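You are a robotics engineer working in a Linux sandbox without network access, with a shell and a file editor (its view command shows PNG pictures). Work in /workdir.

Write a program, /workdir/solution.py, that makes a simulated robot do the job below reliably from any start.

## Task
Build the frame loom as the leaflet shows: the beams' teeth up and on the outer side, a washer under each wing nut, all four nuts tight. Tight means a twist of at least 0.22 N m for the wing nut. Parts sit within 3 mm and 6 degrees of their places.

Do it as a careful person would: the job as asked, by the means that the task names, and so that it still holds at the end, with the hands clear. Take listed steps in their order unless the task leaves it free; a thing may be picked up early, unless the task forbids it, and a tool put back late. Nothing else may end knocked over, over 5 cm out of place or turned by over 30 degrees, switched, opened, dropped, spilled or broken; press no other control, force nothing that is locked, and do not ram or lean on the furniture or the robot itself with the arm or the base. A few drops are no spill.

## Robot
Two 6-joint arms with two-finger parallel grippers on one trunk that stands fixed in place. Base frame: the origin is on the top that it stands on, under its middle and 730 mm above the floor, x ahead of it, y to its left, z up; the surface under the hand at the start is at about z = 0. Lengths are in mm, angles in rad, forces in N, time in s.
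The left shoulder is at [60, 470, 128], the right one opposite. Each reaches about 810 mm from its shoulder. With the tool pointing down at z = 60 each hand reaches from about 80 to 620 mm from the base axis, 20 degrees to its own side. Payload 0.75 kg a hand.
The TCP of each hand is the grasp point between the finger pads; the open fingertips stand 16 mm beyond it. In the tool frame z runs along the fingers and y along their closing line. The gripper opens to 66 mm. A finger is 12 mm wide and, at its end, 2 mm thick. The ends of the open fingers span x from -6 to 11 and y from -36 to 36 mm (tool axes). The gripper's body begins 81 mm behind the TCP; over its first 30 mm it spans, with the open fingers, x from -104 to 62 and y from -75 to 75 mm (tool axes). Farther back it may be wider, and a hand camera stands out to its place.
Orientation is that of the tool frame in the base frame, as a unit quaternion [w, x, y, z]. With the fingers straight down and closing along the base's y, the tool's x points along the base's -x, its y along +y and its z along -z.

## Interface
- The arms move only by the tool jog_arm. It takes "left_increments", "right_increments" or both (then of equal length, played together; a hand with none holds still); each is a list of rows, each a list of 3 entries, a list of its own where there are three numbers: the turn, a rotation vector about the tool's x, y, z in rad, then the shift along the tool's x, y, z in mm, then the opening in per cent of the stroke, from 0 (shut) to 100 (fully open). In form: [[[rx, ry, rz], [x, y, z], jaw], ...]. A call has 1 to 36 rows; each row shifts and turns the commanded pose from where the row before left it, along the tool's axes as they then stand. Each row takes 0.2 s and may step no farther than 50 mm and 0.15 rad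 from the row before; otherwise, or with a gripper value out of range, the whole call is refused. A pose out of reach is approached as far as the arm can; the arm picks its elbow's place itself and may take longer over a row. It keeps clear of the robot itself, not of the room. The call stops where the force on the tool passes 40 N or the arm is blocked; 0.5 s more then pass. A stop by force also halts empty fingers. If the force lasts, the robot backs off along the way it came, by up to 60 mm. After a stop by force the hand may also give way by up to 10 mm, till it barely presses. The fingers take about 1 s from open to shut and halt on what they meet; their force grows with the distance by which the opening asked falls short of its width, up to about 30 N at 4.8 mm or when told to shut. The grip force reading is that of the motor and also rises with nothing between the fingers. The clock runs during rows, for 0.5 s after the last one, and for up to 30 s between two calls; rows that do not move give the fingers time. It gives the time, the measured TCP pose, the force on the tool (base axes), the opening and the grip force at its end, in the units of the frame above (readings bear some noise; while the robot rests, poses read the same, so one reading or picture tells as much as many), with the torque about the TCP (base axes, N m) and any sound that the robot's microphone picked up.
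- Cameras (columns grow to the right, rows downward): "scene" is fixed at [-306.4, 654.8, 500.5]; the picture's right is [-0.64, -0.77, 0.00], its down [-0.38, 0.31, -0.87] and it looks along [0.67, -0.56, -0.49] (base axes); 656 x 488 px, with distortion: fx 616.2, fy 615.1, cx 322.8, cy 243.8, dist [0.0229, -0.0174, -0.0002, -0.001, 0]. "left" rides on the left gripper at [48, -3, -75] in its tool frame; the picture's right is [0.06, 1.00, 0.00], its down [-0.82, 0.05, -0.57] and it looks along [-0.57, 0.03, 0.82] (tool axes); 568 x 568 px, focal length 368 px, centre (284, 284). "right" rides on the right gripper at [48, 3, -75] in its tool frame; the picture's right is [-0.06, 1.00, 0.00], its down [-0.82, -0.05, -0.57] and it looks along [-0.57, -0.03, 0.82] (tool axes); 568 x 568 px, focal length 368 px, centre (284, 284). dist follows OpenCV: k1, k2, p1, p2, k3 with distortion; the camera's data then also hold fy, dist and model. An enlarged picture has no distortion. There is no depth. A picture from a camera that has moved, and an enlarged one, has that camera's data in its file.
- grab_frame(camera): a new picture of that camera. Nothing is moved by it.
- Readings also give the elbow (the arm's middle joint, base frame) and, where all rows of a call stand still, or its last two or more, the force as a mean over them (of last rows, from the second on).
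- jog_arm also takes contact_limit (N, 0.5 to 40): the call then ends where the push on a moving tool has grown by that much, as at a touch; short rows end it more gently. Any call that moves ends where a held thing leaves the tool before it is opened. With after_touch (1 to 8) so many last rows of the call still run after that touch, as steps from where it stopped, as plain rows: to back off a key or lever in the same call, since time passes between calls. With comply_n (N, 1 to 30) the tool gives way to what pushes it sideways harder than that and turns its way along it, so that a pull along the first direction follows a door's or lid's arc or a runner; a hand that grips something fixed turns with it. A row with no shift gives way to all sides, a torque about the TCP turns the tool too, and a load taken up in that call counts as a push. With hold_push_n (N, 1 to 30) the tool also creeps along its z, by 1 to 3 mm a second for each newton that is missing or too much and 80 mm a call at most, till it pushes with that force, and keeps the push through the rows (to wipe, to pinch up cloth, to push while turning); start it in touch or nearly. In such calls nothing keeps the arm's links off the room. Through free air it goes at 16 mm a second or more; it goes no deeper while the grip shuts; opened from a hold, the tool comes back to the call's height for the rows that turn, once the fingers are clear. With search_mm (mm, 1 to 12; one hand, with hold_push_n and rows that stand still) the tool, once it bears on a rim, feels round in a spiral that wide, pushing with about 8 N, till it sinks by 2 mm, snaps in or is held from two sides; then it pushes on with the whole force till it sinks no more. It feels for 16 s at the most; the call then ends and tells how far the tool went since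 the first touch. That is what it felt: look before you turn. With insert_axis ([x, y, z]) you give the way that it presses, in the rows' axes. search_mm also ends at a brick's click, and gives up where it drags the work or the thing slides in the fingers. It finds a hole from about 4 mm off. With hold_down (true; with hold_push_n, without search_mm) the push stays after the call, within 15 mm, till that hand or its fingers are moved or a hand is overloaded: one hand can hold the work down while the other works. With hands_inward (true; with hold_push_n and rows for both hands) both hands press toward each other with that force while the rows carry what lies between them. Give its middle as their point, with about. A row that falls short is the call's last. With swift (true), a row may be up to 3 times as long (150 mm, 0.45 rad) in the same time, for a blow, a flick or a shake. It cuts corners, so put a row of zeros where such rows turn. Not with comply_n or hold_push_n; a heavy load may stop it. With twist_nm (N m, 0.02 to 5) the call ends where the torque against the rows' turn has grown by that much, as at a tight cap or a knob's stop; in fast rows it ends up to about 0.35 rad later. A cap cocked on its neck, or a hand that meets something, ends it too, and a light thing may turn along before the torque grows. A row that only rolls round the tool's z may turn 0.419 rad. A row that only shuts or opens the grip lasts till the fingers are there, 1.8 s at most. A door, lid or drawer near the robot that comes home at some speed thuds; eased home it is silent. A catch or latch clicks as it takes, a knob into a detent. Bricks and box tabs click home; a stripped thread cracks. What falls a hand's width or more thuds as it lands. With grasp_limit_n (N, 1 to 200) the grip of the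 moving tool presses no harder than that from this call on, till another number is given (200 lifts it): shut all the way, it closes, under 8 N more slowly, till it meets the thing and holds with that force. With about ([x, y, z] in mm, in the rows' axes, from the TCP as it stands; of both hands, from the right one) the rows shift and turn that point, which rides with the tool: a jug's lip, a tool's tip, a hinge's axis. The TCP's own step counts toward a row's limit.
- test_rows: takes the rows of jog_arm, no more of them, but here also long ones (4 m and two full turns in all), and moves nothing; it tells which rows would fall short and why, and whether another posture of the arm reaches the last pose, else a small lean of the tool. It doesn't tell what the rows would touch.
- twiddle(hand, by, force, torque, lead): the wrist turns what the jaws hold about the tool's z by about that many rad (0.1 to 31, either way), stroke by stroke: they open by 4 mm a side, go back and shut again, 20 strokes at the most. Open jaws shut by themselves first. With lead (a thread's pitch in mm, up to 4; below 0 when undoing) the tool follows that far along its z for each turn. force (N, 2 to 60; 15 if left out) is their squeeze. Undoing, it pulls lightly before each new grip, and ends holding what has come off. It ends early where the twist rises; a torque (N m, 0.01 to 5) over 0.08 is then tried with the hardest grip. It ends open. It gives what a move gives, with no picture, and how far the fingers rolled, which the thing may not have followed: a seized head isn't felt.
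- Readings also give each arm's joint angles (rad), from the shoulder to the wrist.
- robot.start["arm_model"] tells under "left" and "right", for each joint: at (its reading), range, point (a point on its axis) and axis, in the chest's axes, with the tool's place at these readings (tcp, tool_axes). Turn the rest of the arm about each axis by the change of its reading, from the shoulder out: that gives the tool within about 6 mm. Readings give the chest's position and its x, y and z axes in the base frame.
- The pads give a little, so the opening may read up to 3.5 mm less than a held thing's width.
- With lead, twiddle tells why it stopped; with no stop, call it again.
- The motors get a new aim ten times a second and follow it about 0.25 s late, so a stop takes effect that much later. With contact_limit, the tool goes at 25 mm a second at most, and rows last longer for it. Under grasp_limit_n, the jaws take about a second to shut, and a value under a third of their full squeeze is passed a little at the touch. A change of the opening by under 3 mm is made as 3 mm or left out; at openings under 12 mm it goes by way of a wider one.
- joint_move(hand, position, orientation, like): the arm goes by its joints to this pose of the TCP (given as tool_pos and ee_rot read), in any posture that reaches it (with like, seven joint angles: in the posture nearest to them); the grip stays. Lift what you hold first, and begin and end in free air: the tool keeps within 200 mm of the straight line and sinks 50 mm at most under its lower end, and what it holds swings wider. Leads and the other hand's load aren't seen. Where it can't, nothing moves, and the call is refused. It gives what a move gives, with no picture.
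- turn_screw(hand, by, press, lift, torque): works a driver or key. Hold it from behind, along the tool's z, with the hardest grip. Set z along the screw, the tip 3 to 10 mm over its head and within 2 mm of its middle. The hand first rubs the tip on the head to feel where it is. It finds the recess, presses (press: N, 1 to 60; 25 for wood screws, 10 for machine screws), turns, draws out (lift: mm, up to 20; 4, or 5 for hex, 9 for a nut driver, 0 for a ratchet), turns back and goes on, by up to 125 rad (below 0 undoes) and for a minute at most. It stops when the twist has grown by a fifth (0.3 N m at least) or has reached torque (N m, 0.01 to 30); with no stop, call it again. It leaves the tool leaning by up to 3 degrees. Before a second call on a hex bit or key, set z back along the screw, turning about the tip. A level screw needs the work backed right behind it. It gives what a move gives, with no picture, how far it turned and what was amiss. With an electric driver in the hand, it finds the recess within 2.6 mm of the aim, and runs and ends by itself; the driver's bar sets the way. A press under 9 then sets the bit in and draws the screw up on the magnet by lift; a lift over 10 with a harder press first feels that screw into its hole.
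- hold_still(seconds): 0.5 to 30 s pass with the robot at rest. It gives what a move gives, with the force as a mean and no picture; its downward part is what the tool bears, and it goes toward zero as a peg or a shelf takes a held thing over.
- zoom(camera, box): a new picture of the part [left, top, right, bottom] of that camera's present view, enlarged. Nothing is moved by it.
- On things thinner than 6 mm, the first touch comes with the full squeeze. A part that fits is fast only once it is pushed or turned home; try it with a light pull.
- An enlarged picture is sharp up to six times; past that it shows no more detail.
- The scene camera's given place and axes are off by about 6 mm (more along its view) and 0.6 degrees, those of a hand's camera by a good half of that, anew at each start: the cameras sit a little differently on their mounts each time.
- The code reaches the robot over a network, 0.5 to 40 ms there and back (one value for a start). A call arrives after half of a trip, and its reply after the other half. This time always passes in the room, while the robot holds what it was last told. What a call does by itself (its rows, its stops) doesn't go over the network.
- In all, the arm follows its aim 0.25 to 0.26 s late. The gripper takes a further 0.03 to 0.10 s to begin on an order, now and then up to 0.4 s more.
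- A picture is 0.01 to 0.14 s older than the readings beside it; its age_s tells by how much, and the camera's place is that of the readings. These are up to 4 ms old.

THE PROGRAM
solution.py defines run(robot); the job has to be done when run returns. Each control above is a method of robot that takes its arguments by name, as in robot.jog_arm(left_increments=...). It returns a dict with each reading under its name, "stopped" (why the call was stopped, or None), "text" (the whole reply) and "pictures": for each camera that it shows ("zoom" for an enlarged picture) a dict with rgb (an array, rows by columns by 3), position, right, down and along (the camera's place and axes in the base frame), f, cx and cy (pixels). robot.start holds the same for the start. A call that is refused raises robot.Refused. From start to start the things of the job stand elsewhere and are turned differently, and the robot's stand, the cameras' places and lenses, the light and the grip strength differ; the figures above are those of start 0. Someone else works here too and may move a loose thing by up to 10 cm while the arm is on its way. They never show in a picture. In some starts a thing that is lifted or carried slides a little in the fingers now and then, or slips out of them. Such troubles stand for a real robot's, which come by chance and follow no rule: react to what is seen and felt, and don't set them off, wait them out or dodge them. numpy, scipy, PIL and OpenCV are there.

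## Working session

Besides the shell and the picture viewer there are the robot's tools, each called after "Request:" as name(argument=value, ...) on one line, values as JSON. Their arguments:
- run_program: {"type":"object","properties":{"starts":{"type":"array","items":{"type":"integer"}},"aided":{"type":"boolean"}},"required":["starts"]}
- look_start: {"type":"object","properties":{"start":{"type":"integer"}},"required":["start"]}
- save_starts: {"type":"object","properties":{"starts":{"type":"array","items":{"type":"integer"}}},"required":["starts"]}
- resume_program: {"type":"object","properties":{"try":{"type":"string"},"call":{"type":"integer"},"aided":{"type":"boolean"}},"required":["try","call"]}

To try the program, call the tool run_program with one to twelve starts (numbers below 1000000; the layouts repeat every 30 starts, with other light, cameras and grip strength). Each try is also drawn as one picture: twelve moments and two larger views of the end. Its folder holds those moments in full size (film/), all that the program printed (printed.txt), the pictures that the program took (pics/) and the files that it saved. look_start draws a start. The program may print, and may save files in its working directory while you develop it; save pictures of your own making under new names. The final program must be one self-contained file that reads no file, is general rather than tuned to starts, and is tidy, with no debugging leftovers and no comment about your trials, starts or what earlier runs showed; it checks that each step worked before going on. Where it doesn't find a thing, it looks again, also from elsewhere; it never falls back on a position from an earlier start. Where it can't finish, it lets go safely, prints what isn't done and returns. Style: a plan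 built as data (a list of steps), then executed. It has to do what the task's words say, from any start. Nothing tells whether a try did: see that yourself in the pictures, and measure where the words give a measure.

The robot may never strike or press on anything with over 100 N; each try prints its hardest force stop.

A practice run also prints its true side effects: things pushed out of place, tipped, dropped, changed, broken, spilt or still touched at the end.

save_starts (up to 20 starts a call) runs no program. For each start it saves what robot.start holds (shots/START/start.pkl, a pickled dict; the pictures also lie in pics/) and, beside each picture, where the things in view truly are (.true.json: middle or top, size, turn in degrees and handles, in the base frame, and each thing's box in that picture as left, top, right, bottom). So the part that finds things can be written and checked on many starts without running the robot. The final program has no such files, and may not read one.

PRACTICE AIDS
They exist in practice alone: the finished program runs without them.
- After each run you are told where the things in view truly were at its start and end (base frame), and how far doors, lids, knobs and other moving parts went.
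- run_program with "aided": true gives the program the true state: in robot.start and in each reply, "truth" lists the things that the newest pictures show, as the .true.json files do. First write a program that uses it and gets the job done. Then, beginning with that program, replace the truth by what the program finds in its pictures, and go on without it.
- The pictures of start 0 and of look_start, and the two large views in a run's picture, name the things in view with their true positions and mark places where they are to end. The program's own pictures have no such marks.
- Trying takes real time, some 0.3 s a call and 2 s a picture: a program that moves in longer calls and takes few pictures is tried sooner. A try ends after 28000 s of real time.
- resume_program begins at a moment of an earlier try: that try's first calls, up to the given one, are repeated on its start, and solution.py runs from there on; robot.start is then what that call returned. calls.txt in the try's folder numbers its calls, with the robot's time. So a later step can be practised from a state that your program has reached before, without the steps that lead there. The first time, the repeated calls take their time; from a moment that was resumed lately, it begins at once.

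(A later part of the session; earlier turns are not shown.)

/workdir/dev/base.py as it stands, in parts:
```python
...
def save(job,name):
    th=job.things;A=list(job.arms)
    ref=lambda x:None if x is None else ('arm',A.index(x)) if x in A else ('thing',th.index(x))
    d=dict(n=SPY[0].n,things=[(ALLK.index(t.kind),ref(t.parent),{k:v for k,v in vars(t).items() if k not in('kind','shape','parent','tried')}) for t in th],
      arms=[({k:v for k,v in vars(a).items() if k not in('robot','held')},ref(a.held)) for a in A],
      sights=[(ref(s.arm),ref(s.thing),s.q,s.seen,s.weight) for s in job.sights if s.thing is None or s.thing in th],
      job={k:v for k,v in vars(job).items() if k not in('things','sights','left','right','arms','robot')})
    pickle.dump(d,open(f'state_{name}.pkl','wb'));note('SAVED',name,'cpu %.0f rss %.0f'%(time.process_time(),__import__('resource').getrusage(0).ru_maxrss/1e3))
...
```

```bash
cd /workdir; cat src/70_loom.py src/80_plan.py; cat dev/base.py dev/full.py dev/chaos.py
```

```text
# ---------------------------------------------------------------- the loom

REACH = 535.0
PECKS = [(0, 0)] * 3 + [(1, 0), (-1, 0), (0, 1), (0, -1), (1.2, 1.2), (-1.2, -1.2), (-1.2, 1.2), (1.2, -1.2)]
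TIGHT = 0.31


class Seat:
    """A part's place on the frame, the yaws in which it fits, and how far it slides on to get there."""

    def __init__(self, kind, x, y, z, yaws, depth):
        self.kind, self.depth, self.part = kind, depth, None
        self.poses = [flat(x, y, rad(yaw), z) for yaw in yaws]


class Loom(Hands):
    """Mounts the parts on the frame. The left hand mounts; the right hand passes it what lies on its side."""

    @property
    def frame(self):
        return self.all(FRAME)[0]

    def loose(self, kind):
        things = [thing for thing in self.all(kind) if thing.parent is None and not thing.lost]
        return sorted(things, key=lambda thing: norm(thing.middle - self.frame.middle))

    def seatings(self, seat, local):
        """The poses in the frame at which the left hand can seat a part that it holds so, easiest first."""
        ways = []
        for place in seat.poses:
            T = self.frame.T @ place @ inv(local)
            cost = strain(self.left, T, shift(z=seat.depth + 30) @ T)
            if cost < np.inf:
                cost += 0.4 * (1 + T[:3, 0] @ unit(self.frame.middle - T[:3, 3]))
                cost += 9 * (seat.kind is NUT and self.left.solve(T)[5] > -0.4)
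                ways.append((cost, T, place))
        parts = [thing for thing in self.things if thing.kind in KINDS]
        for cost, T, place in sorted(ways, key=lambda way: way[0]):
            if cost < 3.5 and self.clearance(hand_shape(STROKE), T, parts) > 8:
                yield place

    def seating(self, seat, local):
        for place in self.seatings(seat, local):
            return place
        raise Trouble('the hand cannot reach the seat of the %s' % seat.kind.name)

    def mounting_hold(self, thing, seat, most, skip=()):
        """A hold of the left hand with which the thing can go straight to its seat."""
        if thing.upright:
            for hold in self.holds([self.left], thing, MOUNTING):
                if hold.cost < most and self.fits_in(hold, skip) and any(True for _ in self.seatings(seat, hold.local)):
                    return hold
        return None

    def fetch(self, seat):
        """Gets a part for the seat into the left hand."""
        def ready(there, thing):
            return self.mounting_hold(there, seat, 0.7, [thing])

        for _ in range(6):
            if not self.loose(seat.kind):
                self.search(seat.kind)
            things = self.loose(seat.kind)
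            for thing in things:
                hold = self.mounting_hold(thing, seat, 1.6)
                if hold:
                    return self.pick(hold)
            if not (seat.kind is WASHER and self.pass_washer(things, ready) or self.prepare(things, ready)
                    or any(map(self.tip_off, things))):
                self.inspect(things)
                break
        raise Trouble('no %s can be taken' % seat.kind.name)

    def prepare(self, things, wanted):
        """Makes one move that brings one of the things nearer to standing where it is wanted, if there is one."""
        def slanting(there):
            return sum(abs(hold.pitch) > 0.6 and hold.cost < 1.5 for hold, _ in self.slants(there, [thing])) > (thing.kind is NUT) * 2

        for thing in things:
            way, near = self.move if thing.upright else self.stand_up, RELAY if thing.shape.size < 50 else thing.middle
            if way(thing, near, lambda there: wanted(there, thing)):
                return True
        for thing in things:
            if not thing.upright and self.move(thing, thing.middle, slanting):
                return True
        return any(self.drag(thing) for thing in things if thing.kind in (NUT, WASHER) and not self.perch(thing))

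    def pass_washer(self, washers, ready):
        """Lays a washer on a heddle block's prong, where the left hand gets a deep grip on it; or sets a block for that."""
        holds = [hold for washer in washers for hold in self.holds([self.right], washer, MOVING, (0, -20, 20, -36, 36))]
        holds = list(islice(filter(self.fits_in, sorted(holds, key=lambda hold: hold.rank)), 4))
        out, _, height = RIDGES[BLOCK]

        def way(block, stand_in=None):
            self.things.append(block)
            try:
                for hold, x, turn in product(holds, (out, -out), (0, np.pi)):
                    place = block.T @ flat(x, 0, turn - np.arctan2(*hold.grip.axis[1::-1]), height)
                    T = place @ inv(hold.local)
                    if (strain(self.right, T, shift(z=HOVER) @ T) < 1.2 and ready(Thing(WASHER, place), stand_in)
                            and self.admits(T, 30, 18, [hold.thing, stand_in])):
                        return hold, place
                return None
            finally:
                self.things.pop()

        blocks = [block for block in self.loose(BLOCK) if block not in map(self.perch, washers)]
        for block in blocks:
            found = block.upright and way(block)
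            if found:
                self.pick(found[0])
                self.put(self.right, found[1], block)
                return True
        return bool(holds) and self.prepare(blocks, way)

    def tip_off(self, thing):
        """Tilts the heddle block on which the thing has come to lie, so that it slides off; tells whether it did."""
        under = [block for block in self.loose(BLOCK) if block is not thing and not self.perch(thing)
                 and block.shape.distance(apply(inv(block.T), [thing.middle]), 9) < 9]
        for block in under:
            for hold in self.holds(self.arms, block, TURNING, (-29, 29)):
                raised = shift(z=10) @ hold.T
                tilted = raised @ PAD @ pose(rot_y(-2.2 * hold.pitch)) @ inv(PAD)
                if (strain(hold.arm, tilted) < 2 and self.fits_in(hold, [thing])
                        and self.admits(tilted, 32, 32, [block, thing])):
                    note('TIP', thing, block.middle)
                    thing.lost = True
                    self.pick(hold)
                    for T in raised, tilted, shift(z=HOVER) @ raised:
                        hold.arm.line(T)
                    self.set_aside(hold.arm, block.middle + 70 * unit(RELAY - block.middle))
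                    return True
        return False

    def locate_frame(self, arm, view):
        guess = levelled(self.frame.T)
        spread = spread_about(guess, view.T[:3, 3], 1.5, 0.3) + spread_of(3, 0, 0, 1.5)
        if not any(self.fit(self.frame, view, [guess], spread * (mm / 5) ** 2, mm) for mm in (5, 16)):
            self.frame.lost = True
            raise Trouble('the frame is not where it was')

    def approach(self, seat):
        """Carries the part to just over its seat; gives a function for the hand's pose at a height over it."""
        arm, thing = self.left, self.left.held
        place = self.seating(seat, thing.local)

        def goal(up):
            return shift(z=up) @ self.frame.T @ place @ inv(thing.local)

        aside = 0 if thing.shape.size < 25 else 16 * np.sign(goal(0)[:3, 1] @ (goal(0)[:3, 3] - self.frame.middle))
        self.travel(arm, goal(seat.depth + 22) @ shift(y=aside))
        arm.rest()
        if not self.locate_held(arm):
            raise Trouble('the %s does not lie well in the hand' % thing.kind.name)
        self.locate_frame(arm, arm.look(apply(self.frame.T @ place, thing.shape.tips), 45))
        arm.line(goal(seat.depth + 21))
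        return goal

    def height(self, goal):
        return apply(self.left.T, TIP)[2] - apply(goal(0), TIP)[2]

    def centred(self, seat):
        """Whether the nut or washer in the hand is seen to have the bolt's end in its hole."""
        arm, thing = self.left, self.left.held
        arm.rest()
        self.locate_held(arm)
        self.locate_frame(arm, arm.look(apply(thing.T, thing.shape.tips), 45))
        off = apply(inv(self.frame.T), thing.T[:3, 3]) - [*seat.poses[0][:2, 3], BOLT_TOP]
        note('CENTRED', off)
        return norm(off[:2]) < 1.2 and off[2] < (-0.55 if seat.kind is NUT else -1.4)

    def slide_on(self, seat, peck):
        """One try at sliding the part on, shifted by peck; tells whether it went on."""
        arm, goal = self.left, self.approach(seat)
        foot = apply(arm.held.local, arm.held.shape.tips * [1, 1, 0])
        self.align(arm, shift(*peck) @ goal(seat.depth), (7.5, 4.5, 2.3), foot, 0.9)
        arm.creep(shift(*peck) @ goal(seat.depth - 5), TIP, 1.2)
        sunk = seat.depth - self.height(goal)
        note('PECK', arm.held, peck, sunk, np.array(arm.robot.last['left_force']))
        if seat.kind is NUT or seat.kind is WASHER and 1 < sunk <= 2.8:
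            if self.centred(seat):
                return True
        elif sunk > 2.8:
            home = max(0, lowest(arm.held.shape, goal(0) @ arm.held.local) - lowest(hand_shape(STROKE), goal(0)))
            for _ in range(2):
                arm.creep(goal(home - 1), TIP, 3)
                note('HOME', home, self.height(goal), np.array(arm.robot.last['left_force']))
                if self.height(goal) < home + 1.2:
                    return True
        arm.line(shift(z=seat.depth + 15 - self.height(goal)) @ arm.T, 6)
        return False

    def mount(self, seat):
        """Fetches a part and slides it on to its bolts or pegs, or into its slots. A nut gets its first half turn."""
        arm = self.left
        if not seat.part:
            if norm((self.frame.T @ seat.poses[0])[:2, 3] - arm.shoulder[:2, 3]) > REACH + 20:
                self.draw_frame()
            self.fetch(seat)
            if not any(self.slide_on(seat, peck) for peck in PECKS):
                raise Trouble('the %s does not go on' % seat.kind.name)
            if seat.kind is NUT:
                arm.roll(np.pi, 0.2)
            seat.part = arm.held
            self.release(arm, self.frame)
        self.confirm(seat)

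    def sits(self, arm, seat):
        """Whether the part is seen in its seat from where the hand is; a nut may sit at any turn and height."""
        thing = seat.part
        place = thing.local = min(seat.poses, key=lambda place: norm(gap(place, thing.local)[3:]))
        arm.rest()
        view = arm.look(apply(thing.T, thing.shape.tips), 40 if arm.T[2, 3] < 130 else 300)
        self.locate_frame(arm, view)
        if thing.shape.size < 25:
            view = arm.look(apply(thing.T, thing.shape.tips), 9)
        if seat.kind is NUT:
            guesses = [thing.T @ flat(0, 0, rad(yaw), up) for yaw in range(0, 180, 30) for up in (0, 5)]
            found = inv(self.frame.T) @ best_fit(thing.shape, guesses, spread_of(0.7, 2, 2, 20), view, 4).T
            place = thing.local = flat(*place[:2, 3], yaw_of(found), min(found[2, 3], BOLT_TOP - 1.5))
        spread = spread_of(1.5, 0.3, 3 if seat.kind is NUT else 0.5, 0.01 if seat.kind is WASHER else 1.5)
        thing.lost = not self.fit(thing, view, [thing.T], spread, 4)
        note('CONFIRM', thing, not thing.lost, inv(place) @ thing.local, place[2, 3])
        if thing.lost or norm(gap(place, thing.local) / [2.5, 2.5, 2.5, 0.1, 0.1, 0.1]) > 1:
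            return False
        thing.local = place
        return True

    def confirm(self, seat):
        """Sees that the part sits in its seat, from further off too before it is given up."""
        thing = seat.part
        if norm(apply(self.left.T, TIP) - thing.middle) < 90 and self.sits(self.left, seat):
            return
        for arm, T in self.lookouts(apply(self.frame.T, seat.poses[0][:3, 3]))[:2]:
            self.travel(arm, T, STROKE)
            if self.sits(arm, seat):
                return
        thing.attach(None, thing.T)
        seat.part = None
        raise Trouble('the %s does not sit in its place' % thing.kind.name)

    def wrench(self, end, idle):
        """Turns the nut on in small steps, up to the joint angle end; tells whether it got tight."""
        arm, twists, yaw = self.left, [0.0], yaw_of(self.frame.T)
        arm.settle()
        while arm.q[5] < end:
            arm.roll(rad(5))
            twists.append(arm.twist - idle)
            note('TWIST', deg(arm.q[5]), twists[-1], arm.opening)
            if min(twists[-2:]) > TIGHT - 0.03 and np.mean(twists[-2:]) > TIGHT:
                return True
            if twists[-1] > 0.15:
                self.locate_frame(arm, arm.look())
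                if abs(wrap(yaw_of(self.frame.T) - yaw)) > rad(3):
                    if np.mean(twists[-2:]) < TIGHT - 0.05:
                        raise Trouble('the frame turns with the nut')
                    return True
        return False

    def screw_down(self, seat):
        """Turns the nut by half turns, gripping its hub between the wings, till it is tight."""
        arm, nut = self.left, seat.part

        def goal():
            ways = [self.frame.T @ pointing((*nut.local[:2, 3], BOLT_TOP + 13), yaw_of(nut.local) + turn)
                    for turn in (0, np.pi)]
            return min(ways, key=lambda T: abs(backward(inv(arm.base) @ T)[5] + np.pi / 2))

        def descend():
            self.align(arm, goal(), (4, 0), [TIP], 2.5, 2.5)
            arm.settle()

        self.travel(arm, shift(z=28) @ goal(), 42)
        descend()
        idle = [0.06]
        for _ in range(20):
            start = arm.aim[5]
            arm.grip(0)
            note('STROKE', apply(inv(self.frame.T) @ arm.T, 16 * EZ) - nut.local[:3, 3] * [1, 1, 0], deg(arm.q[5]), arm.opening, idle[-1])
            if not 9.5 < arm.opening < 15.5:
                raise Trouble('the fingers missed the wing nut on its bolt')
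            try:
                arm.roll(min(np.pi, LIMITS[1, 5] - start), 0.2, twist_nm=0.15)
                idle.append(arm.twist)
            except Stopped:
                if self.wrench(min(start + np.pi, LIMITS[1, 5]), np.median(idle)):
                    break
            arm.grip(42)
            arm.roll(max(-np.pi, LIMITS[0, 5] - arm.aim[5]))
            if norm(apply(arm.T, TIP) - apply(goal(), TIP)) < 3.2:
                arm.trim(goal())
            else:
                descend()
        else:
            raise Trouble('the wing nut does not get tight')
        arm.roll(arm.q[5] - arm.aim[5])
        arm.grip(30)
        arm.line(shift(z=HOVER) @ arm.T, 20)

    def tighten(self, seat):
        """Puts a nut on its bolt, if there is none, and screws it down tight."""
        self.mount(seat)
        self.screw_down(seat)
        self.confirm(seat)
        if seat.part.local[2, 3] > seat.poses[0][2, 3] + 1.3:
            raise Trouble('the wing nut is not down on its washer')

    def workable(self, T, reach):
        """Whether the left hand can turn right round over each bolt of a frame at T."""
        bolts = apply(T, [(x, y, BEAM_TOP + 16) for x, y in BOLTS])
        spans = norm(bolts[:, :2] - self.left.shoulder[:2, 3], axis=1)
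        fixed = [thing for thing in self.things if thing.kind not in KINDS]
        return spans.max() < reach and spans.min() > 230 and all(
            thing.shape.distance(apply(inv(thing.T), [bolt + up * EZ]), 200) > 120
            for thing in fixed for bolt in bolts for up in (85, 140))

    def frame_berth(self):
        """A workable place for the frame with little in its way; also what it sweeps over, and what lies there."""
        frame, ways = self.frame, []
        start = outline_of(apply(frame.T, frame.shape.tips))
        others = [(thing, thing.footprints()) for thing in self.things
                  if thing is not frame and thing.parent is None and thing.known]
        for x, y, turn in product(range(-180, 41, 10), range(-20, 221, 10), (0, -12, 12, -24, 24)):
            T = levelled(nudge(frame.T, np.r_[x, y, 0, 0, 0, rad(turn)]))
            if self.workable(T, REACH):
                sweep = outline_of(np.vstack([start, outline_of(apply(T, frame.shape.tips), 14)]))
                met = [thing for thing, outlines in others
                       if any(cv2.intersectConvexConvex(sweep, outline)[0] > 0 for outline in outlines)]
                if all(thing.kind.grips for thing in met):
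                    cost = np.hypot(x, y) + 2 * abs(turn) + sum(50 + thing.shape.size / 2 for thing in met)
                    ways.append((cost, T, sweep, met))
        if not ways:
            raise Trouble('there is no place for the frame')
        return min(ways, key=lambda way: way[0])[1:]

    def draw_frame(self):
        """Slides the frame to where the left hand reaches all of it, clearing its way first."""
        arm, frame = self.left, self.frame
        for _ in range(8):
            if self.workable(frame.T, REACH + 14):
                return
            place, sweep, met = self.frame_berth()
            if not met:
                self.travel(arm, next(T for owner, T in self.lookouts(place[:3, 3]) if owner is arm), STROKE)
                self.review(arm)
                place, sweep, met = self.frame_berth()
            note('FRAME', frame.T, '->', place, *met)
            if met:
                wider = [outline_of(sweep, 8)]
                if not any(self.move(thing, thing.middle, lambda there: True, wider) for thing in met):
                    break
                continue
            holds = [hold for hold in self.holds([arm], frame, MOVING) if self.fits_in(hold)
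                     and strain(arm, place @ inv(hold.local)) < 1.5]
            if not holds:
                break
            self.pick(holds[0])
            arm.line(place @ inv(frame.local), 8, learn=False)
            self.release(arm)
            frame.local = levelled(frame.T)
            arm.rest()
            self.locate_frame(arm, arm.look())
        raise Trouble('the frame cannot be brought within reach')

    def recover(self):
        """Frees the hands and looks for what has got lost, so that a step can begin anew."""
        for arm in self.arms:
            if arm.held or lowest(hand_shape(STROKE), arm.T) < 70:
                self.empty(arm)
        for kind in KINDS:
            if any(thing.lost and thing.tried['search'] < 2 for thing in self.all(kind)):
                self.search(kind)
        if self.missing(FRAME):
            raise Trouble('the frame is not to be found')

    def retire(self):
        for arm in self.arms:
            self.park(arm)


# ---------------------------------------------------------------- the plan

TRIES = 12


def plan(job):
    """The leaflet's steps, as (what is to be done, action, arguments)."""
    near, every = np.sign(job.frame.T[1, 0]), range(0, 360, 30)
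    beams = [Seat(WARP_BEAM, 130 * end, 0, RAIL, [90 - 90 * end], BOLT_TOP - RAIL) for end in (near, -near)]
    washers = [Seat(WASHER, x, y, BEAM_TOP, every, BOLT_TOP - BEAM_TOP) for x, y in BOLTS]
    nuts = [Seat(NUT, x, y, BEAM_TOP + 1.6, every, BOLT_TOP - BEAM_TOP - 1.6) for x, y in BOLTS]
    stick = Seat(STICK, -60, 0, RAIL, [0, 180], PEG_TOP - RAIL)
    blocks = [Seat(BLOCK, 25, y, RAIL, [0, 180], PEG_TOP - RAIL) for y in (-85, 85)]
    bar = Seat(BAR, 25, 0, RAIL + 20, [0, 180], 16)
    return [('first warp beam', job.mount, beams[:1]),
            ('frame within reach', job.draw_frame, []),
            ('second warp beam', job.mount, beams[1:]),
            *[('washer %d' % (i + 1), job.mount, [seat]) for i, seat in enumerate(washers)],
            *[('wing nut %d' % (i + 1), job.tighten, [seat]) for i, seat in enumerate(nuts)],
            ('lease stick', job.mount, [stick]),
            *[('heddle block %d' % (i + 1), job.mount, [seat]) for i, seat in enumerate(blocks)],
            ('heddle bar', job.mount, [bar])]


def attempt(job, name, action, arguments):
    """Does one step, setting things right and trying anew where it fails; tells whether it got done."""
    for tried in range(TRIES):
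        try:
            if tried:
                job.recover()
            action(*arguments)
            return True
        except Exception as trouble:
            print('%s: %s' % (name, trouble))
            note('TROUBLE', name, trouble, '' if isinstance(trouble, (Trouble, Stopped)) else __import__('traceback').format_exc())
    return False


def run(robot):
    job = Loom(robot)
    undone = ['finding the frame']
    if attempt(job, 'looking round', job.survey, []) and job.all(FRAME):
        steps = plan(job)
        while steps and attempt(job, *steps[0]):
            steps.pop(0)
        undone = [name for name, _, _ in steps]
    attempt(job, 'freeing the hands', job.recover, [])
    attempt(job, 'drawing back', job.retire, [])
    print('Not done: ' + ', '.join(undone) if undone else 'The loom is built.')
import sys,os,pickle,time,glob,json
for _f in sorted(glob.glob('/workdir/src/[1-8]*.py')): exec(compile(open(_f).read(),_f,'exec'))
np.set_printoptions(precision=2,suppress=True,linewidth=160)
def draw(v,s,T,im=None,col=(0,255,0),k=1):
    im=cv2.resize(v.rgb,None,fx=k,fy=k,interpolation=cv2.INTER_CUBIC) if im is None else im
    eye=apply(inv(T),v.T[:3,3]);X,o,m=s.outline(eye);X=X[m];m=~s.hides(eye,X+.2*o[m],s.owner[m][:,None]!=np.arange(len(s.stuffs)),-.1);at,d=v.pixels(apply(T,X[m]))
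    for u in np.round((at[d>5]+.5)*k-.5).astype(int):
        if 0<=u[0]<im.shape[1] and 0<=u[1]<im.shape[0]: im[u[1],u[0]]=col
    return im
def sheet(ims,cols,f,size=None):
    from PIL import Image
    ims=[cv2.resize(i,(size,size),interpolation=cv2.INTER_AREA) if size else i for i in ims]
    while len(ims)%cols: ims.append(0*ims[0])
    Image.fromarray(np.vstack([np.hstack(ims[i:i+cols]) for i in range(0,len(ims),cols)])).save(f,quality=90)
def loadviews(run,tag,arm):
    out=[]
    for d in pickle.load(open(f'/workdir/runs/{run}/views.pkl','rb')):
        if d['tag']==tag and d['side']==arm.side:
            v=View(dict(rgb=cv2.imdecode(d['rgb'],1),f=d['f'],cx=d['c'][0]+.5,cy=d['c'][1]+.5),arm.grey);v.q=d['q'];v.opening=d['opening'];out.append(arm.place(v))
    return out
class Spy:
    """counts calls so that a state can be saved for resume_program"""
    def __init__(s,r): s.r=r;s.n=0;s.start=r.start;s.Refused=r.Refused;s.last=r.start;s.truth=[]
    def __getattr__(s,k):
        if k.startswith('__'): raise AttributeError(k)
        f=getattr(s.r,k)
        def g(*a,**o):
            s.n+=1;x=f(*a,**o)
            if 'clock' in x: s.last=x
            s.reply=x;s.truth=x.get('truth',s.truth)
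            return x
        return g
SPY=[None];LOGF=[None]
def fmt(x):
    if isinstance(x,np.ndarray) and x.shape==(4,4): return '(%.1f %.1f %.1f|%.1f %.1f %.1f)'%(*x[:3,3],*deg(rot_log(x[:3,:3])))
    if isinstance(x,np.ndarray): return '['+' '.join('%.2f'%v for v in x.ravel())+']'
    if isinstance(x,(float,np.floating)): return '%.2f'%x
    if isinstance(x,Thing): return x.kind.name
    return str(x)
def note(what,*a):
    n=SPY[0].n if SPY[0] else 0
    if a and isinstance(a[0],View):
        v,t,f=a[:3];os.makedirs('fits',exist_ok=True)
        im=draw(v,t.shape,t.T,col=(255,0,0));cv2.imwrite(f'fits/{n:04d}.jpg',draw(v,t.shape,f.T,im)[...,::-1])
        a=(t,'share',f.share,int(f.count),gap(t.T,f.T)*[1,1,1,57.3,57.3,57.3],*a[3:])
    with open('log.txt','a') as o: print(n,'t%.0f'%(SPY[0].last['clock'] if SPY[0] else 0),what,*map(fmt,a),file=o)
ALLK=KINDS+[LEAFLET,STAND]
def save(job,name):
    th=job.things;A=list(job.arms)
    ref=lambda x:None if x is None else ('arm',A.index(x)) if x in A else ('thing',th.index(x))
    d=dict(n=SPY[0].n,things=[(ALLK.index(t.kind),ref(t.parent),{k:v for k,v in vars(t).items() if k not in('kind','shape','parent','tried')}) for t in th],
      arms=[({k:v for k,v in vars(a).items() if k not in('robot','held')},ref(a.held)) for a in A],
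      sights=[(ref(s.arm),ref(s.thing),s.q,s.seen,s.weight) for s in job.sights if s.thing is None or s.thing in th],
      job={k:v for k,v in vars(job).items() if k not in('things','sights','left','right','arms','robot')})
    pickle.dump(d,open(f'state_{name}.pkl','wb'));note('SAVED',name,'cpu %.0f rss %.0f'%(time.process_time(),__import__('resource').getrusage(0).ru_maxrss/1e3))
def load(cls,robot,f):
    d=pickle.load(open(f,'rb'));job=cls.__new__(cls);job.robot=robot;robot.n=d['n'];vars(job).update(d['job'])
    A=job.left,job.right=job.arms=tuple(Arm.__new__(Arm) for _ in range(2));th=job.things=[Thing(ALLK[k],np.eye(4)) for k,_,_ in d['things']]
    de=lambda r:None if r is None else (A if r[0]=='arm' else th)[r[1]]
    for t,(_,p,v) in zip(th,d['things']): vars(t).update(v);t.parent=de(p)
    for a,(v,h) in zip(A,d['arms']): vars(a).update(v);a.held=de(h);a.robot=robot
    job.sights=[]
    for a,t,q,seen,w in d['sights']:
        s=Sight.__new__(Sight);s.arm,s.thing,s.q,s.seen,s.weight=de(a),de(t),q,seen,w;job.sights.append(s)
    return job
exec(open('/workdir/dev/base.py').read())
RESUME=None
def run(robot):
    robot=SPY[0]=Spy(robot)
    if RESUME: job=load(Loom,robot,RESUME)
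    else:
        job=Loom(robot);job.done=0;attempt(job,'survey',job.survey,[]);job.near=np.sign(job.frame.T[1,0]);save(job,'0')
        note('missing',[k.name for k in KINDS if job.missing(k)])
    steps=plan(job)
    for i,st in enumerate(steps):
        if i<job.done: continue
        note('STEP',st[0])
        if not attempt(job,*st): print('FAILED',st[0]);break
        job.done=i+1;save(job,str(i+1))
    attempt(job,'free',job.recover,[]);attempt(job,'retire',job.retire,[])
exec(open('/workdir/dev/base.py').read())
DROP={WARP_BEAM:2,STICK:2,BAR:2,BLOCK:2}
SKIP=('washer','wing nut')
def run(robot):
    rng=np.random.default_rng(int(abs(robot.start['left_tool_pos'][0]*1000+robot.start['right_tool_pos'][1]*10)))
    pick,follow=Hands.pick,Arm.follow;B={}
    def pick2(s,hold):
        pick(s,hold);k=hold.thing.kind;B.clear()
        if DROP.get(k,0)>0 and rng.random()<0.7: B['n']=int(rng.integers(4,17))
    def follow2(a,path,jaw=None,learn=True):
        if a.held and 'n' in B:
            if len(path)>=B['n']:
                follow(a,path[:B.pop('n')],jaw,learn);DROP[a.held.kind]-=1;note('CHAOS',a.held,a.held.T)
                a.grip(min(STROKE,a.opening+12));raise Stopped('chaos')
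            B['n']-=len(path)
        follow(a,path,jaw,learn)
    Hands.pick,Arm.follow=pick2,follow2
    robot=SPY[0]=Spy(robot)
    job=Loom(robot);job.done=0;attempt(job,'survey',job.survey,[]);save(job,'0')
    for i,st in enumerate(plan(job)):
        if st[0].startswith(SKIP): continue
        note('STEP',st[0])
        if not attempt(job,*st): print('FAILED',st[0]);break
        job.done=i+1;save(job,str(i+1))
    attempt(job,'free',job.recover,[]);attempt(job,'retire',job.retire,[])
```

```bash
cd /workdir; ls runs | tail -40; cat tools/sum.py; for r in 023 024; do python3 tools/sum.py $r | cut -c1-260; done
```

```text
014_start24
015_start1
016_start1
017_start1
018_start1
019_start1
020_start1
021_start1
021_start11
021_start24
022_start11
022_start12
022_start15
022_start16
023_start0
023_start16
023_start19
023_start24
023_start8
023_start9
024_start17
024_start18
024_start2
024_start23
024_start25
024_start26
024_start4
024_start5
024_start7
024_start9
025_start9
026_start9
027_start1
027_start18
027_start27
027_start28
027_start29
027_start3
027_start6
027_start9
import sys,glob,re,collections
for r in sorted(glob.glob('/workdir/runs/%s_*'%sys.argv[1])):
    L=open(r+'/log.txt').read().splitlines()
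    pe=collections.defaultdict(list);n=0;tw=[];last=None
    for l in L:
        m=re.match(r'\d+ t\d+ PECK (.*?) \(',l)
        if m: n+=1;k=m.group(1)
        if ' CONFIRM' in l and n: pe[k].append(n);n=0
        if ' TWIST ' in l: last=(last or [])+[l.split()[4]]
        if ' CONFIRM' in l and last: tw.append('/'.join(last[-2:]));last=None
    c=lambda w:sum((' %s '%w) in l for l in L)
    print(r.split('/')[-1],L[-1].split()[:2],'pecks',' '.join(k.split()[-1]+':'+','.join(map(str,v)) for k,v in pe.items()),'| tw',' '.join(tw),'| stand',c('STAND'),'move',c('MOVE'),'drag',c('DRAG'),'trouble',c('TROUBLE'))
023_start0 ['1107', 't1515'] pecks beam:1,1 washer:1,1,1,1 nut:1,1,1,1 stick:1 block:1,2 bar:1 | tw 0.32/0.40 0.33/0.37 0.32/0.35 0.28/0.36 | stand 6 move 3 drag 0 trouble 3
023_start16 ['1130', 't1504'] pecks beam:1,1 washer:1,1,3,1 nut:1,1,1,1 stick:1 block:1,1 bar:1 | tw 0.33/0.44 0.34/0.38 0.28/0.47 0.32/0.37 | stand 4 move 2 drag 1 trouble 1
023_start19 ['1222', 't1699'] pecks beam:2,1 washer:1,1,1,3 nut:1,1,1,1 stick:1 block:1,1 bar:1 | tw 0.32/0.36 0.30/0.40 0.31/0.39 0.32/0.41 | stand 7 move 5 drag 0 trouble 3
023_start24 ['1227', 't1664'] pecks beam:1,1 washer:1,1,1,2 nut:1,1,1,1 stick:1 block:1,1 bar:1 | tw 0.31/0.37 0.37/0.42 0.33/0.38 0.28/0.37 | stand 6 move 7 drag 0 trouble 4
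023_start8 ['1266', 't1673'] pecks beam:2,2 washer:5,1,1,1 nut:1,2,1,1 stick:1 block:2,1 bar:2 | tw 0.30/0.36 0.30/0.37 0.32/0.36 0.29/0.36 | stand 7 move 6 drag 0 trouble 6
023_start9 ['227', 't275'] pecks beam:1 | tw  | stand 0 move 12 drag 0 trouble 13
024_start17 ['718', 't1106'] pecks beam:1,1 washer:1,1,1 | tw  | stand 0 move 2 drag 0 trouble 13
024_start18 ['280', 't405'] pecks beam:1 | tw  | stand 0 move 1 drag 0 trouble 12
024_start2 ['1152', 't1542'] pecks beam:1,1 washer:1,1,1,2 nut:1,1,1,2 stick:1 block:1,1 bar:1 | tw 0.33/0.38 0.36/0.41 0.29/0.33 0.31/0.34 | stand 6 move 5 drag 0 trouble 3
024_start23 ['1113', 't1515'] pecks beam:1,1 washer:1,1,1,1 nut:1,1,2,1 stick:1 block:1,2 bar:1 | tw 0.32/0.40 0.35/0.44 0.32/0.37 0.31/0.41 | stand 4 move 2 drag 0 trouble 1
024_start25 ['1398', 't1817'] pecks beam:1,1 washer:1,2,14,1 nut:1,1,1,1 stick:1 block:3,1 bar:1 | tw 0.34/0.32 0.30/0.34 0.34/0.41 0.32/0.36 | stand 5 move 6 drag 0 trouble 4
024_start26 ['1253', 't1722'] pecks beam:1,1 washer:1,1,1,3 nut:1,1,1,2 stick:1 block:2,1 bar:1 | tw 0.31/0.34 0.33/0.33 0.31/0.39 0.31/0.35 | stand 7 move 4 drag 2 trouble 7
024_start4 ['1214', 't1667'] pecks beam:1,4 washer:1,1,1,3 nut:1,1,1,1 stick:1 block:1,1 bar:1 | tw 0.30/0.36 0.31/0.34 0.29/0.38 0.31/0.35 | stand 6 move 5 drag 0 trouble 7
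024_start5 ['1215', 't1617'] pecks beam:1,1 washer:1,2,2,1 nut:1,1,2,1 stick:1 block:3,1 bar:1 | tw 0.34/0.38 0.35/0.33 0.32/0.37 0.33/0.33 | stand 4 move 5 drag 0 trouble 1
024_start7 ['1160', 't1621'] pecks beam:1,1 washer:1,1,1,1 nut:1,1,1,1 stick:2 block:1,1 bar:1 | tw 0.31/0.37 0.32/0.39 0.29/0.41 0.29/0.38 | stand 6 move 2 drag 0 trouble 2
024_start9 ['391', 't578'] pecks beam:2 | tw  | stand 0 move 2 drag 0 trouble 12
```

```bash
cd /workdir; for r in runs/023_* runs/024_*; do echo "== $r"; grep -h "TROUBLE\| found " $r/log.txt | cut -c1-190 | awk '!s[$3 $4 $5 $6 $7 $8 $9 $10 $11]++' ; done
```

```text
== runs/023_start0
397 t529 TROUBLE wing nut 1 the wing nut does not lie as it seemed to 
668 t926 TROUBLE wing nut 3 the wing nut does not lie as it seemed to 
800 t1122 TROUBLE wing nut 4 the wing nut does not lie as it seemed to 
== runs/023_start16
847 t1147 TROUBLE wing nut 4 the wing nut does not lie as it seemed to 
== runs/023_start19
897 t1250 TROUBLE wing nut 4 the wing nut does not lie as it seemed to 
927 t1297 TROUBLE wing nut 4 there is no room to take the wing nut 
== runs/023_start24
497 t640 TROUBLE wing nut 1 there is no room to take the wing nut 
770 t1042 TROUBLE wing nut 3 the wing nut does not lie as it seemed to 
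800 t1074 TROUBLE wing nut 3 there is no room to take the wing nut 
932 t1271 TROUBLE wing nut 4 the wing nut does not lie as it seemed to 
== runs/023_start8
95 t154 found warp beam [-55.42 -44.85 1.44 -0.00 0.00 -0.09]
95 t154 TROUBLE first warp beam the warp beam is not where it was 
525 t649 TROUBLE wing nut 1 the wing nut does not lie as it seemed to 
654 t843 TROUBLE wing nut 2 the wing nut does not lie as it seemed to 
921 t1232 TROUBLE wing nut 4 the wing nut does not lie as it seemed to 
953 t1272 TROUBLE wing nut 4 stopped in row 1 (right hand): the held thing left the tool; the commanded pose is now the measured one 
== runs/023_start9
95 t152 found warp beam [29.19 6.32 -0.04 0.01 0.01 0.03]
95 t152 TROUBLE first warp beam the warp beam is not where it was 
136 t203 TROUBLE frame within reach stopped in row 8 (left hand): the held thing left the tool; the commanded pose is now the measured one 
144 t213 TROUBLE frame within reach the warp beam is not where it was 
== runs/024_start17
238 t337 TROUBLE washer 1 the washer is not where it was 
241 t342 found washer [5.02 7.11 -40.17 -0.00 0.00 -1.58]
413 t584 found washer [0.21 -0.11 0.00 -0.00 0.00 0.00]
413 t584 TROUBLE washer 4 the washer is not where it was 
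421 t596 found washer [-0.44 0.12 -0.00 -0.00 0.00 0.00]
429 t611 found washer [0.24 0.07 -0.00 -0.00 0.00 0.00]
437 t620 found washer [0.14 -0.15 0.00 0.00 -0.00 -0.00]
479 t698 found wing nut [2.03 8.45 -0.05 -0.33 0.12 -1.58]
501 t730 found washer [274.53 -112.18 -0.01 0.00 0.00 0.00]
507 t737 found washer [-63.59 51.33 35.95 -0.00 -0.00 0.00]
534 t792 found washer [-69.86 276.68 -0.05 0.00 0.00 -0.00]
587 t878 found washer [19.66 -300.67 0.08 -0.00 0.00 -0.00]
633 t955 found washer [6.92 4.39 0.02 0.00 -0.00 0.00]
690 t1055 found washer [107.09 -33.00 -36.00 0.00 0.00 0.00]
696 t1062 found washer [-62.25 53.81 35.94 -0.00 -0.00 -0.00]
718 t1106 found washer [-34.08 -25.47 0.07 0.00 0.00 -0.00]
== runs/024_start18
189 t270 TROUBLE frame within reach the frame is not where it was 
192 t276 found frame [-2.22 2.59 5.25 -0.01 0.03 0.00]
200 t288 found frame [0.48 -0.73 8.03 -0.01 0.08 -0.00]
208 t300 found frame [0.13 0.04 8.06 -0.01 0.08 -0.00]
216 t311 found frame [-0.12 0.08 8.15 -0.01 0.08 0.00]
224 t323 found frame [0.04 -0.01 8.09 -0.01 0.08 0.00]
232 t335 found frame [0.10 0.10 8.17 -0.01 0.08 -0.00]
240 t346 found frame [-0.34 -0.10 8.16 -0.01 0.08 0.00]
248 t358 found frame [0.19 -0.22 8.11 -0.01 0.08 -0.00]
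256 t370 found frame [-0.21 0.10 8.37 -0.01 0.08 0.00]
264 t381 found frame [0.10 0.05 8.16 -0.01 0.08 -0.00]
272 t393 found frame [0.22 -0.06 7.89 -0.01 0.08 0.00]
280 t405 found frame [-0.19 0.12 8.17 -0.01 0.08 -0.00]
== runs/024_start2
586 t769 TROUBLE wing nut 2 the wing nut does not lie as it seemed to 
727 t969 TROUBLE wing nut 3 the wing nut does not lie as it seemed to 
851 t1157 TROUBLE wing nut 4 the wing nut does not lie as it seemed to 
== runs/024_start23
925 t1312 TROUBLE wing nut 4 the fingers missed the wing nut on its bolt 
== runs/024_start25
95 t152 TROUBLE first warp beam the warp beam is not where it was 
101 t158 found warp beam [-99.49 -7.71 0.08 -0.04 0.00 -0.01]
526 t624 TROUBLE washer 3 the washer does not go on 
605 t712 TROUBLE washer 4 the washer is not where it was 
632 t756 found washer [-287.35 135.32 16.05 -0.00 0.00 0.00]
818 t1024 TROUBLE wing nut 2 the fingers missed the wing nut 
824 t1031 found wing nut [0.80 -15.57 -8.14 -0.23 -0.24 0.75]
== runs/024_start26
441 t578 TROUBLE wing nut 1 the wing nut does not lie as it seemed to 
455 t594 TROUBLE wing nut 1 stopped in row 4 (left hand): the held thing left the tool; the commanded pose is now the measured one 
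461 t600 found wing nut [44.38 -2.35 3.25 -0.16 0.47 -0.61]
593 t805 found wing nut [-0.63 1.52 -0.69 -0.10 -0.35 0.09]
593 t805 TROUBLE wing nut 2 the wing nut is not where it was 
876 t1239 TROUBLE wing nut 4 the wing nut does not lie as it seemed to 
928 t1301 TROUBLE wing nut 4 stopped in row 2 (left hand): the held thing left the tool; the commanded pose is now the measured one 
934 t1308 found wing nut [-5.09 6.62 -0.52 0.02 -0.04 0.46]
1215 t1683 TROUBLE heddle bar stopped in row 4 (left hand): the held thing left the tool; the commanded pose is now the measured one 
1221 t1688 found heddle bar [-8.20 86.51 -2.73 -0.02 0.03 0.02]
== runs/024_start4
121 t186 TROUBLE frame within reach the lease stick is not where it was 
127 t193 found lease stick [16.69 91.15 0.20 0.00 -0.00 -0.09]
636 t844 TROUBLE wing nut 2 the wing nut does not lie as it seemed to 
920 t1275 TROUBLE wing nut 4 the fingers missed the wing nut 
926 t1284 TROUBLE wing nut 4 the wing nut does not lie as it seemed to 
== runs/024_start5
905 t1219 TROUBLE wing nut 4 the wing nut does not lie as it seemed to 
== runs/024_start7
695 t1003 TROUBLE wing nut 3 stopped in row 5 (right hand): the held thing left the tool; the commanded pose is now the measured one 
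701 t1009 found wing nut [-26.81 -45.78 3.95 0.66 -0.54 0.38]
706 t1015 found wing nut [53.26 -22.27 -0.41 -0.67 -0.17 1.53]
706 t1015 TROUBLE wing nut 3 the wing nut is not where it was 
== runs/024_start9
196 t273 TROUBLE second warp beam the fingers missed the warp beam 
222 t333 TROUBLE second warp beam the way leads out of reach 
223 t335 TROUBLE second warp beam stopped in row 9 (left hand): the force on the tool passed its limit at 56 N (the readings are from after the stop); the commanded pose is now the measured 
224 t336 TROUBLE second warp beam stopped in row 3 (left hand): the force on the tool passed its limit at 48 N (the readings are from after the stop); the commanded pose is now the measured 
229 t341 TROUBLE second warp beam stopped in row 2 (left hand): the arm was blocked (hand on the robot's body); the commanded pose is now the measured one 
232 t344 TROUBLE second warp beam stopped in row 1 (left hand): the arm was blocked (hand on the robot's body); the commanded pose is now the measured one 
235 t349 TROUBLE second warp beam stopped in row 17 (left hand): the force on the tool passed its limit at 50 N (the readings are from after the stop); the commanded pose is now the measured
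245 t355 TROUBLE second warp beam the warp beam is not where it was 
262 t378 found warp beam [26.89 -24.44 -0.18 0.00 -0.00 -0.07]
283 t412 TROUBLE second warp beam stopped in row 7 (left hand): the force on the tool passed its limit at 56 N (the readings are from after the stop); the commanded pose is now the measured 
335 t509 found wing nut [2.79 8.60 6.99 1.59 -0.19 -0.21]
388 t574 found warp beam [-0.30 1.30 -0.70 0.00 -0.00 -0.01]
```

```bash
cd /workdir; ls runs/027_start18 runs/027_start18/pics | head -50 | tr '\n' ' '; echo; ls runs/027_start18/pics | tail -5; cat runs/027_start18/pics/$(ls runs/027_start18/pics | grep json | tail -1); echo; tail -5 runs/027_start18/calls.txt | cut -c1-200; du -sh runs; df -h /workdir | tail -1
```

```text
runs/027_start18: calls.txt film film.png fits log.txt pics printed.txt solution.py state_0.pkl state_1.pkl state_2.pkl state_3.pkl  runs/027_start18/pics: 000_left.json 000_left.png 000_right.json 000_right.png 000_scene.json 000_scene.png 006_left.json 006_left.png 011_left.json 011_left.png 014_left.json 014_left.png 018_left.json 018_left.png 022_left.json 022_left.png 025_left.json 025_left.png 029_left.json 029_left.png 032_left.json 032_left.png 036_left.json 036_left.png 039_left.json 039_left.png 043_left.json 043_left.png 047_left.json 047_left.png 051_left.json 051_left.png 054_left.json 054_left.png 060_right.json 
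426_zoom.png
428_left.json
428_left.png
434_left.json
434_left.png
{"position": [295.0, 332.2, 349.2], "right": [0.4042, 0.9123, 0.0657], "down": [0.8777, -0.407, 0.2531], "along": [0.2576, -0.0446, -0.9652], "f": 368.1, "cx": 284.0, "cy": 284.0, "age_s": 0.053}
391 450.6 s jog_arm
392 452.4 s jog_arm
393 453.1 s jog_arm
394 453.1 s grab_frame
395 454.8 s jog_arm
2.9G	runs
/dev/vda        252G  4.3G   77G   6% /
```

```bash
cd /workdir; for s in 18 29; do echo == $s; grep -v "creep\|travel\|ALIGN\|grip error\|opening" runs/027_start$s/log.txt | awk '/STEP lease/{p=1} p' | head -42 | cut -c1-170; done
```

```text
== 18
244 t321 STEP lease stick
247 t326 fit lease stick share 0.95 235 [0.06 0.19 1.31 0.02 -0.03 0.00]
258 t340 fit lease stick share 0.99 201 [1.01 -0.19 -0.51 0.03 -0.42 -0.07]
258 t340 in hand (2.2 -0.2 18.0|-127.3 127.2 -0.1)
259 t340 fit frame share 0.97 73 [0.41 -0.24 -0.21 0.04 -0.03 0.03]
266 t346 CHAOS lease stick (367.0 305.8 49.2|0.1 -0.5 -87.1)
267 t347 TROUBLE lease stick chaos 
273 t353 found lease stick [16.00 -4.98 -0.61 0.01 -0.00 -3.14]
276 t355 fit lease stick share 0.47 92 [-0.16 2.96 0.00 0.00 0.00 0.04]
278 t356 TROUBLE lease stick the lease stick is not where it was 
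284 t362 found lease stick [-1.55 0.58 0.22 0.01 0.00 -0.00]
287 t365 fit lease stick share 0.47 92 [-0.07 1.33 -0.00 -0.00 -0.00 0.07]
289 t365 TROUBLE lease stick the lease stick is not where it was 
295 t371 found lease stick [-0.06 0.16 0.03 0.00 0.00 -0.00]
298 t374 fit lease stick share 0.46 91 [-0.07 1.34 -0.00 -0.00 -0.00 0.06]
300 t374 TROUBLE lease stick the lease stick is not where it was 
306 t380 found lease stick [0.28 -0.27 -0.05 -0.00 -0.00 0.00]
309 t383 fit lease stick share 0.46 92 [-0.13 2.37 -0.00 -0.00 -0.00 0.01]
311 t384 TROUBLE lease stick the lease stick is not where it was 
317 t389 found lease stick [0.31 0.08 0.02 0.00 0.00 -0.00]
320 t392 fit lease stick share 0.47 91 [-0.11 2.06 -0.00 -0.00 -0.00 0.06]
322 t393 TROUBLE lease stick the lease stick is not where it was 
328 t398 found lease stick [-0.56 -0.44 -0.04 -0.00 -0.00 0.00]
331 t401 fit lease stick share 0.46 91 [-0.16 3.16 0.00 0.00 -0.00 0.06]
333 t402 TROUBLE lease stick the lease stick is not where it was 
339 t408 found lease stick [-0.17 0.31 0.04 0.00 0.00 -0.00]
342 t411 fit lease stick share 0.46 91 [-0.12 2.32 -0.00 -0.00 -0.00 0.07]
344 t411 TROUBLE lease stick the lease stick is not where it was 
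350 t417 found lease stick [0.41 0.00 -0.02 -0.00 -0.00 0.00]
353 t420 fit lease stick share 0.46 89 [-0.11 2.09 -0.00 -0.00 -0.00 0.04]
355 t420 TROUBLE lease stick the lease stick is not where it was 
361 t426 found lease stick [-0.26 -0.01 -0.04 -0.00 -0.00 -0.00]
364 t429 fit lease stick share 0.46 91 [-0.08 2.91 0.01 0.01 -0.00 0.06]
366 t429 TROUBLE lease stick the lease stick is not where it was 
372 t435 found lease stick [-0.01 0.19 0.07 0.00 0.00 -0.00]
375 t438 fit lease stick share 0.47 92 [-0.09 1.73 -0.00 -0.00 -0.00 0.11]
377 t438 TROUBLE lease stick the lease stick is not where it was 
383 t444 found lease stick [0.16 -0.32 -0.07 -0.00 -0.00 0.00]
386 t447 fit lease stick share 0.46 89 [-0.12 2.30 -0.00 -0.00 -0.00 0.07]
388 t448 TROUBLE lease stick the lease stick is not where it was 
394 t453 found lease stick [0.36 0.28 0.09 0.00 0.00 -0.00]
== 29
222 t307 STEP lease stick
225 t310 fit lease stick share 1.00 252 [-0.59 -0.08 0.16 -0.00 -0.00 0.00]
233 t321 CHAOS lease stick (196.1 193.9 61.1|0.2 0.6 127.2)
234 t322 TROUBLE lease stick chaos 
240 t328 doubt wing nut 0.72 0.58 0.88
240 t328 doubt wing nut 0.76 0.57 0.64
240 t328 found lease stick [3.18 -4.20 -1.72 0.01 -0.02 0.03]
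243 t332 fit lease stick share 0.44 100 [-2.35 2.73 0.00 -0.00 -0.00 1.58]
245 t333 found lease stick [21.56 23.51 16.03 0.04 -0.07 0.03]
245 t333 TROUBLE lease stick the lease stick is not where it was 
251 t338 fit lease stick share 0.78 203 [3.04 2.48 0.57 0.28 -0.18 -0.08]
262 t350 fit lease stick share 0.73 162 [4.18 -0.80 -0.38 -0.10 -1.25 0.08]
262 t350 in hand (-1.7 -0.4 16.7|124.0 123.9 7.0)
263 t350 fit frame share 0.98 81 [1.82 -0.85 -0.09 -0.04 -0.07 -0.05]
269 t358 PECK lease stick (0, 0) 4.21 [0.90 -0.60 3.00]
270 t359 HOME 0 -1.52 [0.40 -0.30 2.70]
275 t363 fit frame share 0.98 197 [-0.44 0.36 0.79 -0.04 -0.05 0.04]
275 t363 fit lease stick share 0.45 103 [0.21 -0.30 0.01 0.02 0.06 0.53]
275 t363 CONFIRM lease stick False (0.0 0.0 0.0|0.0 0.0 0.0) 20.00
278 t366 fit frame share 0.88 284 [-0.24 0.28 0.27 0.14 0.08 0.07]
278 t366 fit lease stick share 0.63 81 [-0.04 0.05 -0.01 -0.05 0.07 1.42]
278 t366 CONFIRM lease stick True (0.0 0.0 -0.0|0.1 0.1 1.4) 20.00
278 t366 SAVED 12 cpu 12 rss 200
278 t366 STEP heddle block 1
278 t366 MOVE heddle block left [89.01 57.23 19.92] -> (294.0 18.0 0.0|0.0 -0.0 166.6)
281 t369 fit heddle block share 0.97 324 [0.22 -0.20 0.68 0.06 0.07 -0.22]
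292 t380 fit heddle block share 0.84 202 [-0.24 0.11 0.18 -0.29 0.17 -0.03]
292 t380 in hand (-1.8 0.1 25.7|-177.0 -0.1 -31.1)
293 t381 CHAOS heddle block (294.5 16.1 14.6|-0.3 0.3 166.5)
294 t382 TROUBLE heddle block 1 chaos 
300 t391 doubt wing nut 0.71 0.51 0.91
300 t391 doubt wing nut 0.65 0.53 0.81
300 t391 found heddle block [1.01 -1.75 -0.14 -0.00 0.00 0.01]
303 t398 fit heddle block share 0.93 338 [-0.57 0.12 0.34 0.05 0.14 -0.11]
314 t412 fit heddle block share 0.91 239 [0.01 -0.06 0.44 -0.41 -0.33 -0.04]
314 t412 in hand (3.0 -0.0 27.4|-179.6 -0.1 -0.0)
315 t412 fit frame share 0.86 126 [-0.08 -0.36 0.19 -0.16 0.11 -0.08]
321 t420 PECK heddle block (0, 0) 3.67 [0.30 -0.10 1.00]
322 t422 HOME 0 -0.19 [0.20 -0.20 3.70]
327 t425 fit frame share 0.88 200 [0.06 -0.60 0.18 -0.14 -0.01 0.02]
327 t425 fit heddle block share 0.86 174 [0.24 1.05 -0.41 0.49 -0.09 0.25]
327 t425 CONFIRM heddle block True (-1.1 0.1 -0.4|0.0 0.5 0.3) 20.00
```

```bash
cd /workdir; grep -v "creep\|ALIGN\|grip error\|opening" runs/027_start1/log.txt | sed -n '1,200p' | grep -n "CHAOS" ; grep -v "creep\|ALIGN\|grip error\|opening" runs/027_start1/log.txt | grep -B6 -A14 CHAOS | tail -32 | cut -c1-170; python3 -c "
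from PIL import Image
import glob
f=sorted(glob.glob('runs/027_start1/pics/*.png'))
ims=[Image.open(x).convert('RGB').resize((400,400)) for x in f[-3:]]
o=Image.new('RGB',(1200,400))
for i,m in enumerate(ims): o.paste(m,(400*i,0))
o.save('tmp/a.jpg',quality=88)"
```

```text
6:101 t160 CHAOS warp beam (385.6 284.7 65.0|0.1 0.0 154.0)
33:165 t234 CHAOS warp beam (444.2 196.1 142.6|0.4 0.2 -10.2)
111 t171 fit warp beam share 0.86 369 [0.03 -0.39 -0.51 -0.58 0.59 -0.05]
117 t178 travel left (379.4 258.9 86.8|-6.1 -179.3 -0.0) room 14.00 2
121 t182 fit warp beam share 0.89 311 [0.07 -0.16 -0.61 -0.00 -0.23 0.12]
121 t182 in hand (2.8 -0.2 20.5|127.0 126.7 0.9)
122 t182 fit frame share 1.00 109 [0.25 0.28 -0.17 0.01 0.00 0.02]
128 t190 PECK warp beam (0, 0) 4.49 [-0.30 -0.30 -1.40]
129 t192 HOME 0 0.07 [0.00 -1.20 0.70]
134 t196 fit frame share 0.93 158 [-0.23 0.24 0.45 -0.05 0.05 -0.03]
134 t196 fit warp beam share 0.92 338 [0.81 0.06 0.25 -0.10 0.21 0.04]
134 t196 CONFIRM warp beam True (0.1 -0.8 0.2|0.2 0.1 0.0) 20.00
--
152 t215 fit frame share 0.99 358 [-0.13 0.03 0.26 0.12 0.21 -0.02]
152 t215 SAVED 2 cpu 8 rss 200
152 t215 STEP second warp beam
152 t215 travel left (500.0 377.6 64.4|11.1 179.6 0.5) room 14.00 2
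157 t221 fit warp beam share 0.88 371 [0.09 0.05 0.03 -0.15 -0.01 0.03]
163 t228 travel left (322.5 52.4 85.8|-179.8 6.6 0.3) room 14.00 4
165 t234 CHAOS warp beam (444.2 196.1 142.6|0.4 0.2 -10.2)
166 t235 TROUBLE second warp beam chaos 
169 t237 travel left (382.7 228.9 260.4|-49.0 -153.1 -8.6) room 14.00 1
172 t240 found warp beam [69.98 -18.96 3.70 0.02 0.31 0.20]
172 t240 travel left (326.0 133.0 361.0|123.9 -98.1 33.2) room 14.00 1
175 t245 fit warp beam share 0.71 97 [0.44 -0.14 -0.57 0.37 -0.32 0.07]
175 t245 TROUBLE second warp beam no warp beam can be taken 
175 t245 travel left (433.0 257.0 311.0|170.2 -7.1 53.7) room 14.00 1
179 t256 fit warp beam share 0.53 252 [-0.81 0.34 0.51 -0.21 -0.17 -0.07]
181 t257 found warp beam [-0.62 0.33 0.12 -0.01 0.00 -0.00]
181 t257 TROUBLE second warp beam the warp beam is not where it was 
181 t257 travel left (326.0 377.0 341.0|-172.2 -8.6 -46.2) room 14.00 1
184 t259 fit warp beam share 0.55 228 [0.69 -0.59 -0.83 -0.16 0.07 -0.17]
186 t260 found warp beam [1.57 -1.82 -2.30 -0.01 -0.02 -0.01]
186 t260 TROUBLE second warp beam the warp beam is not where it was 
```

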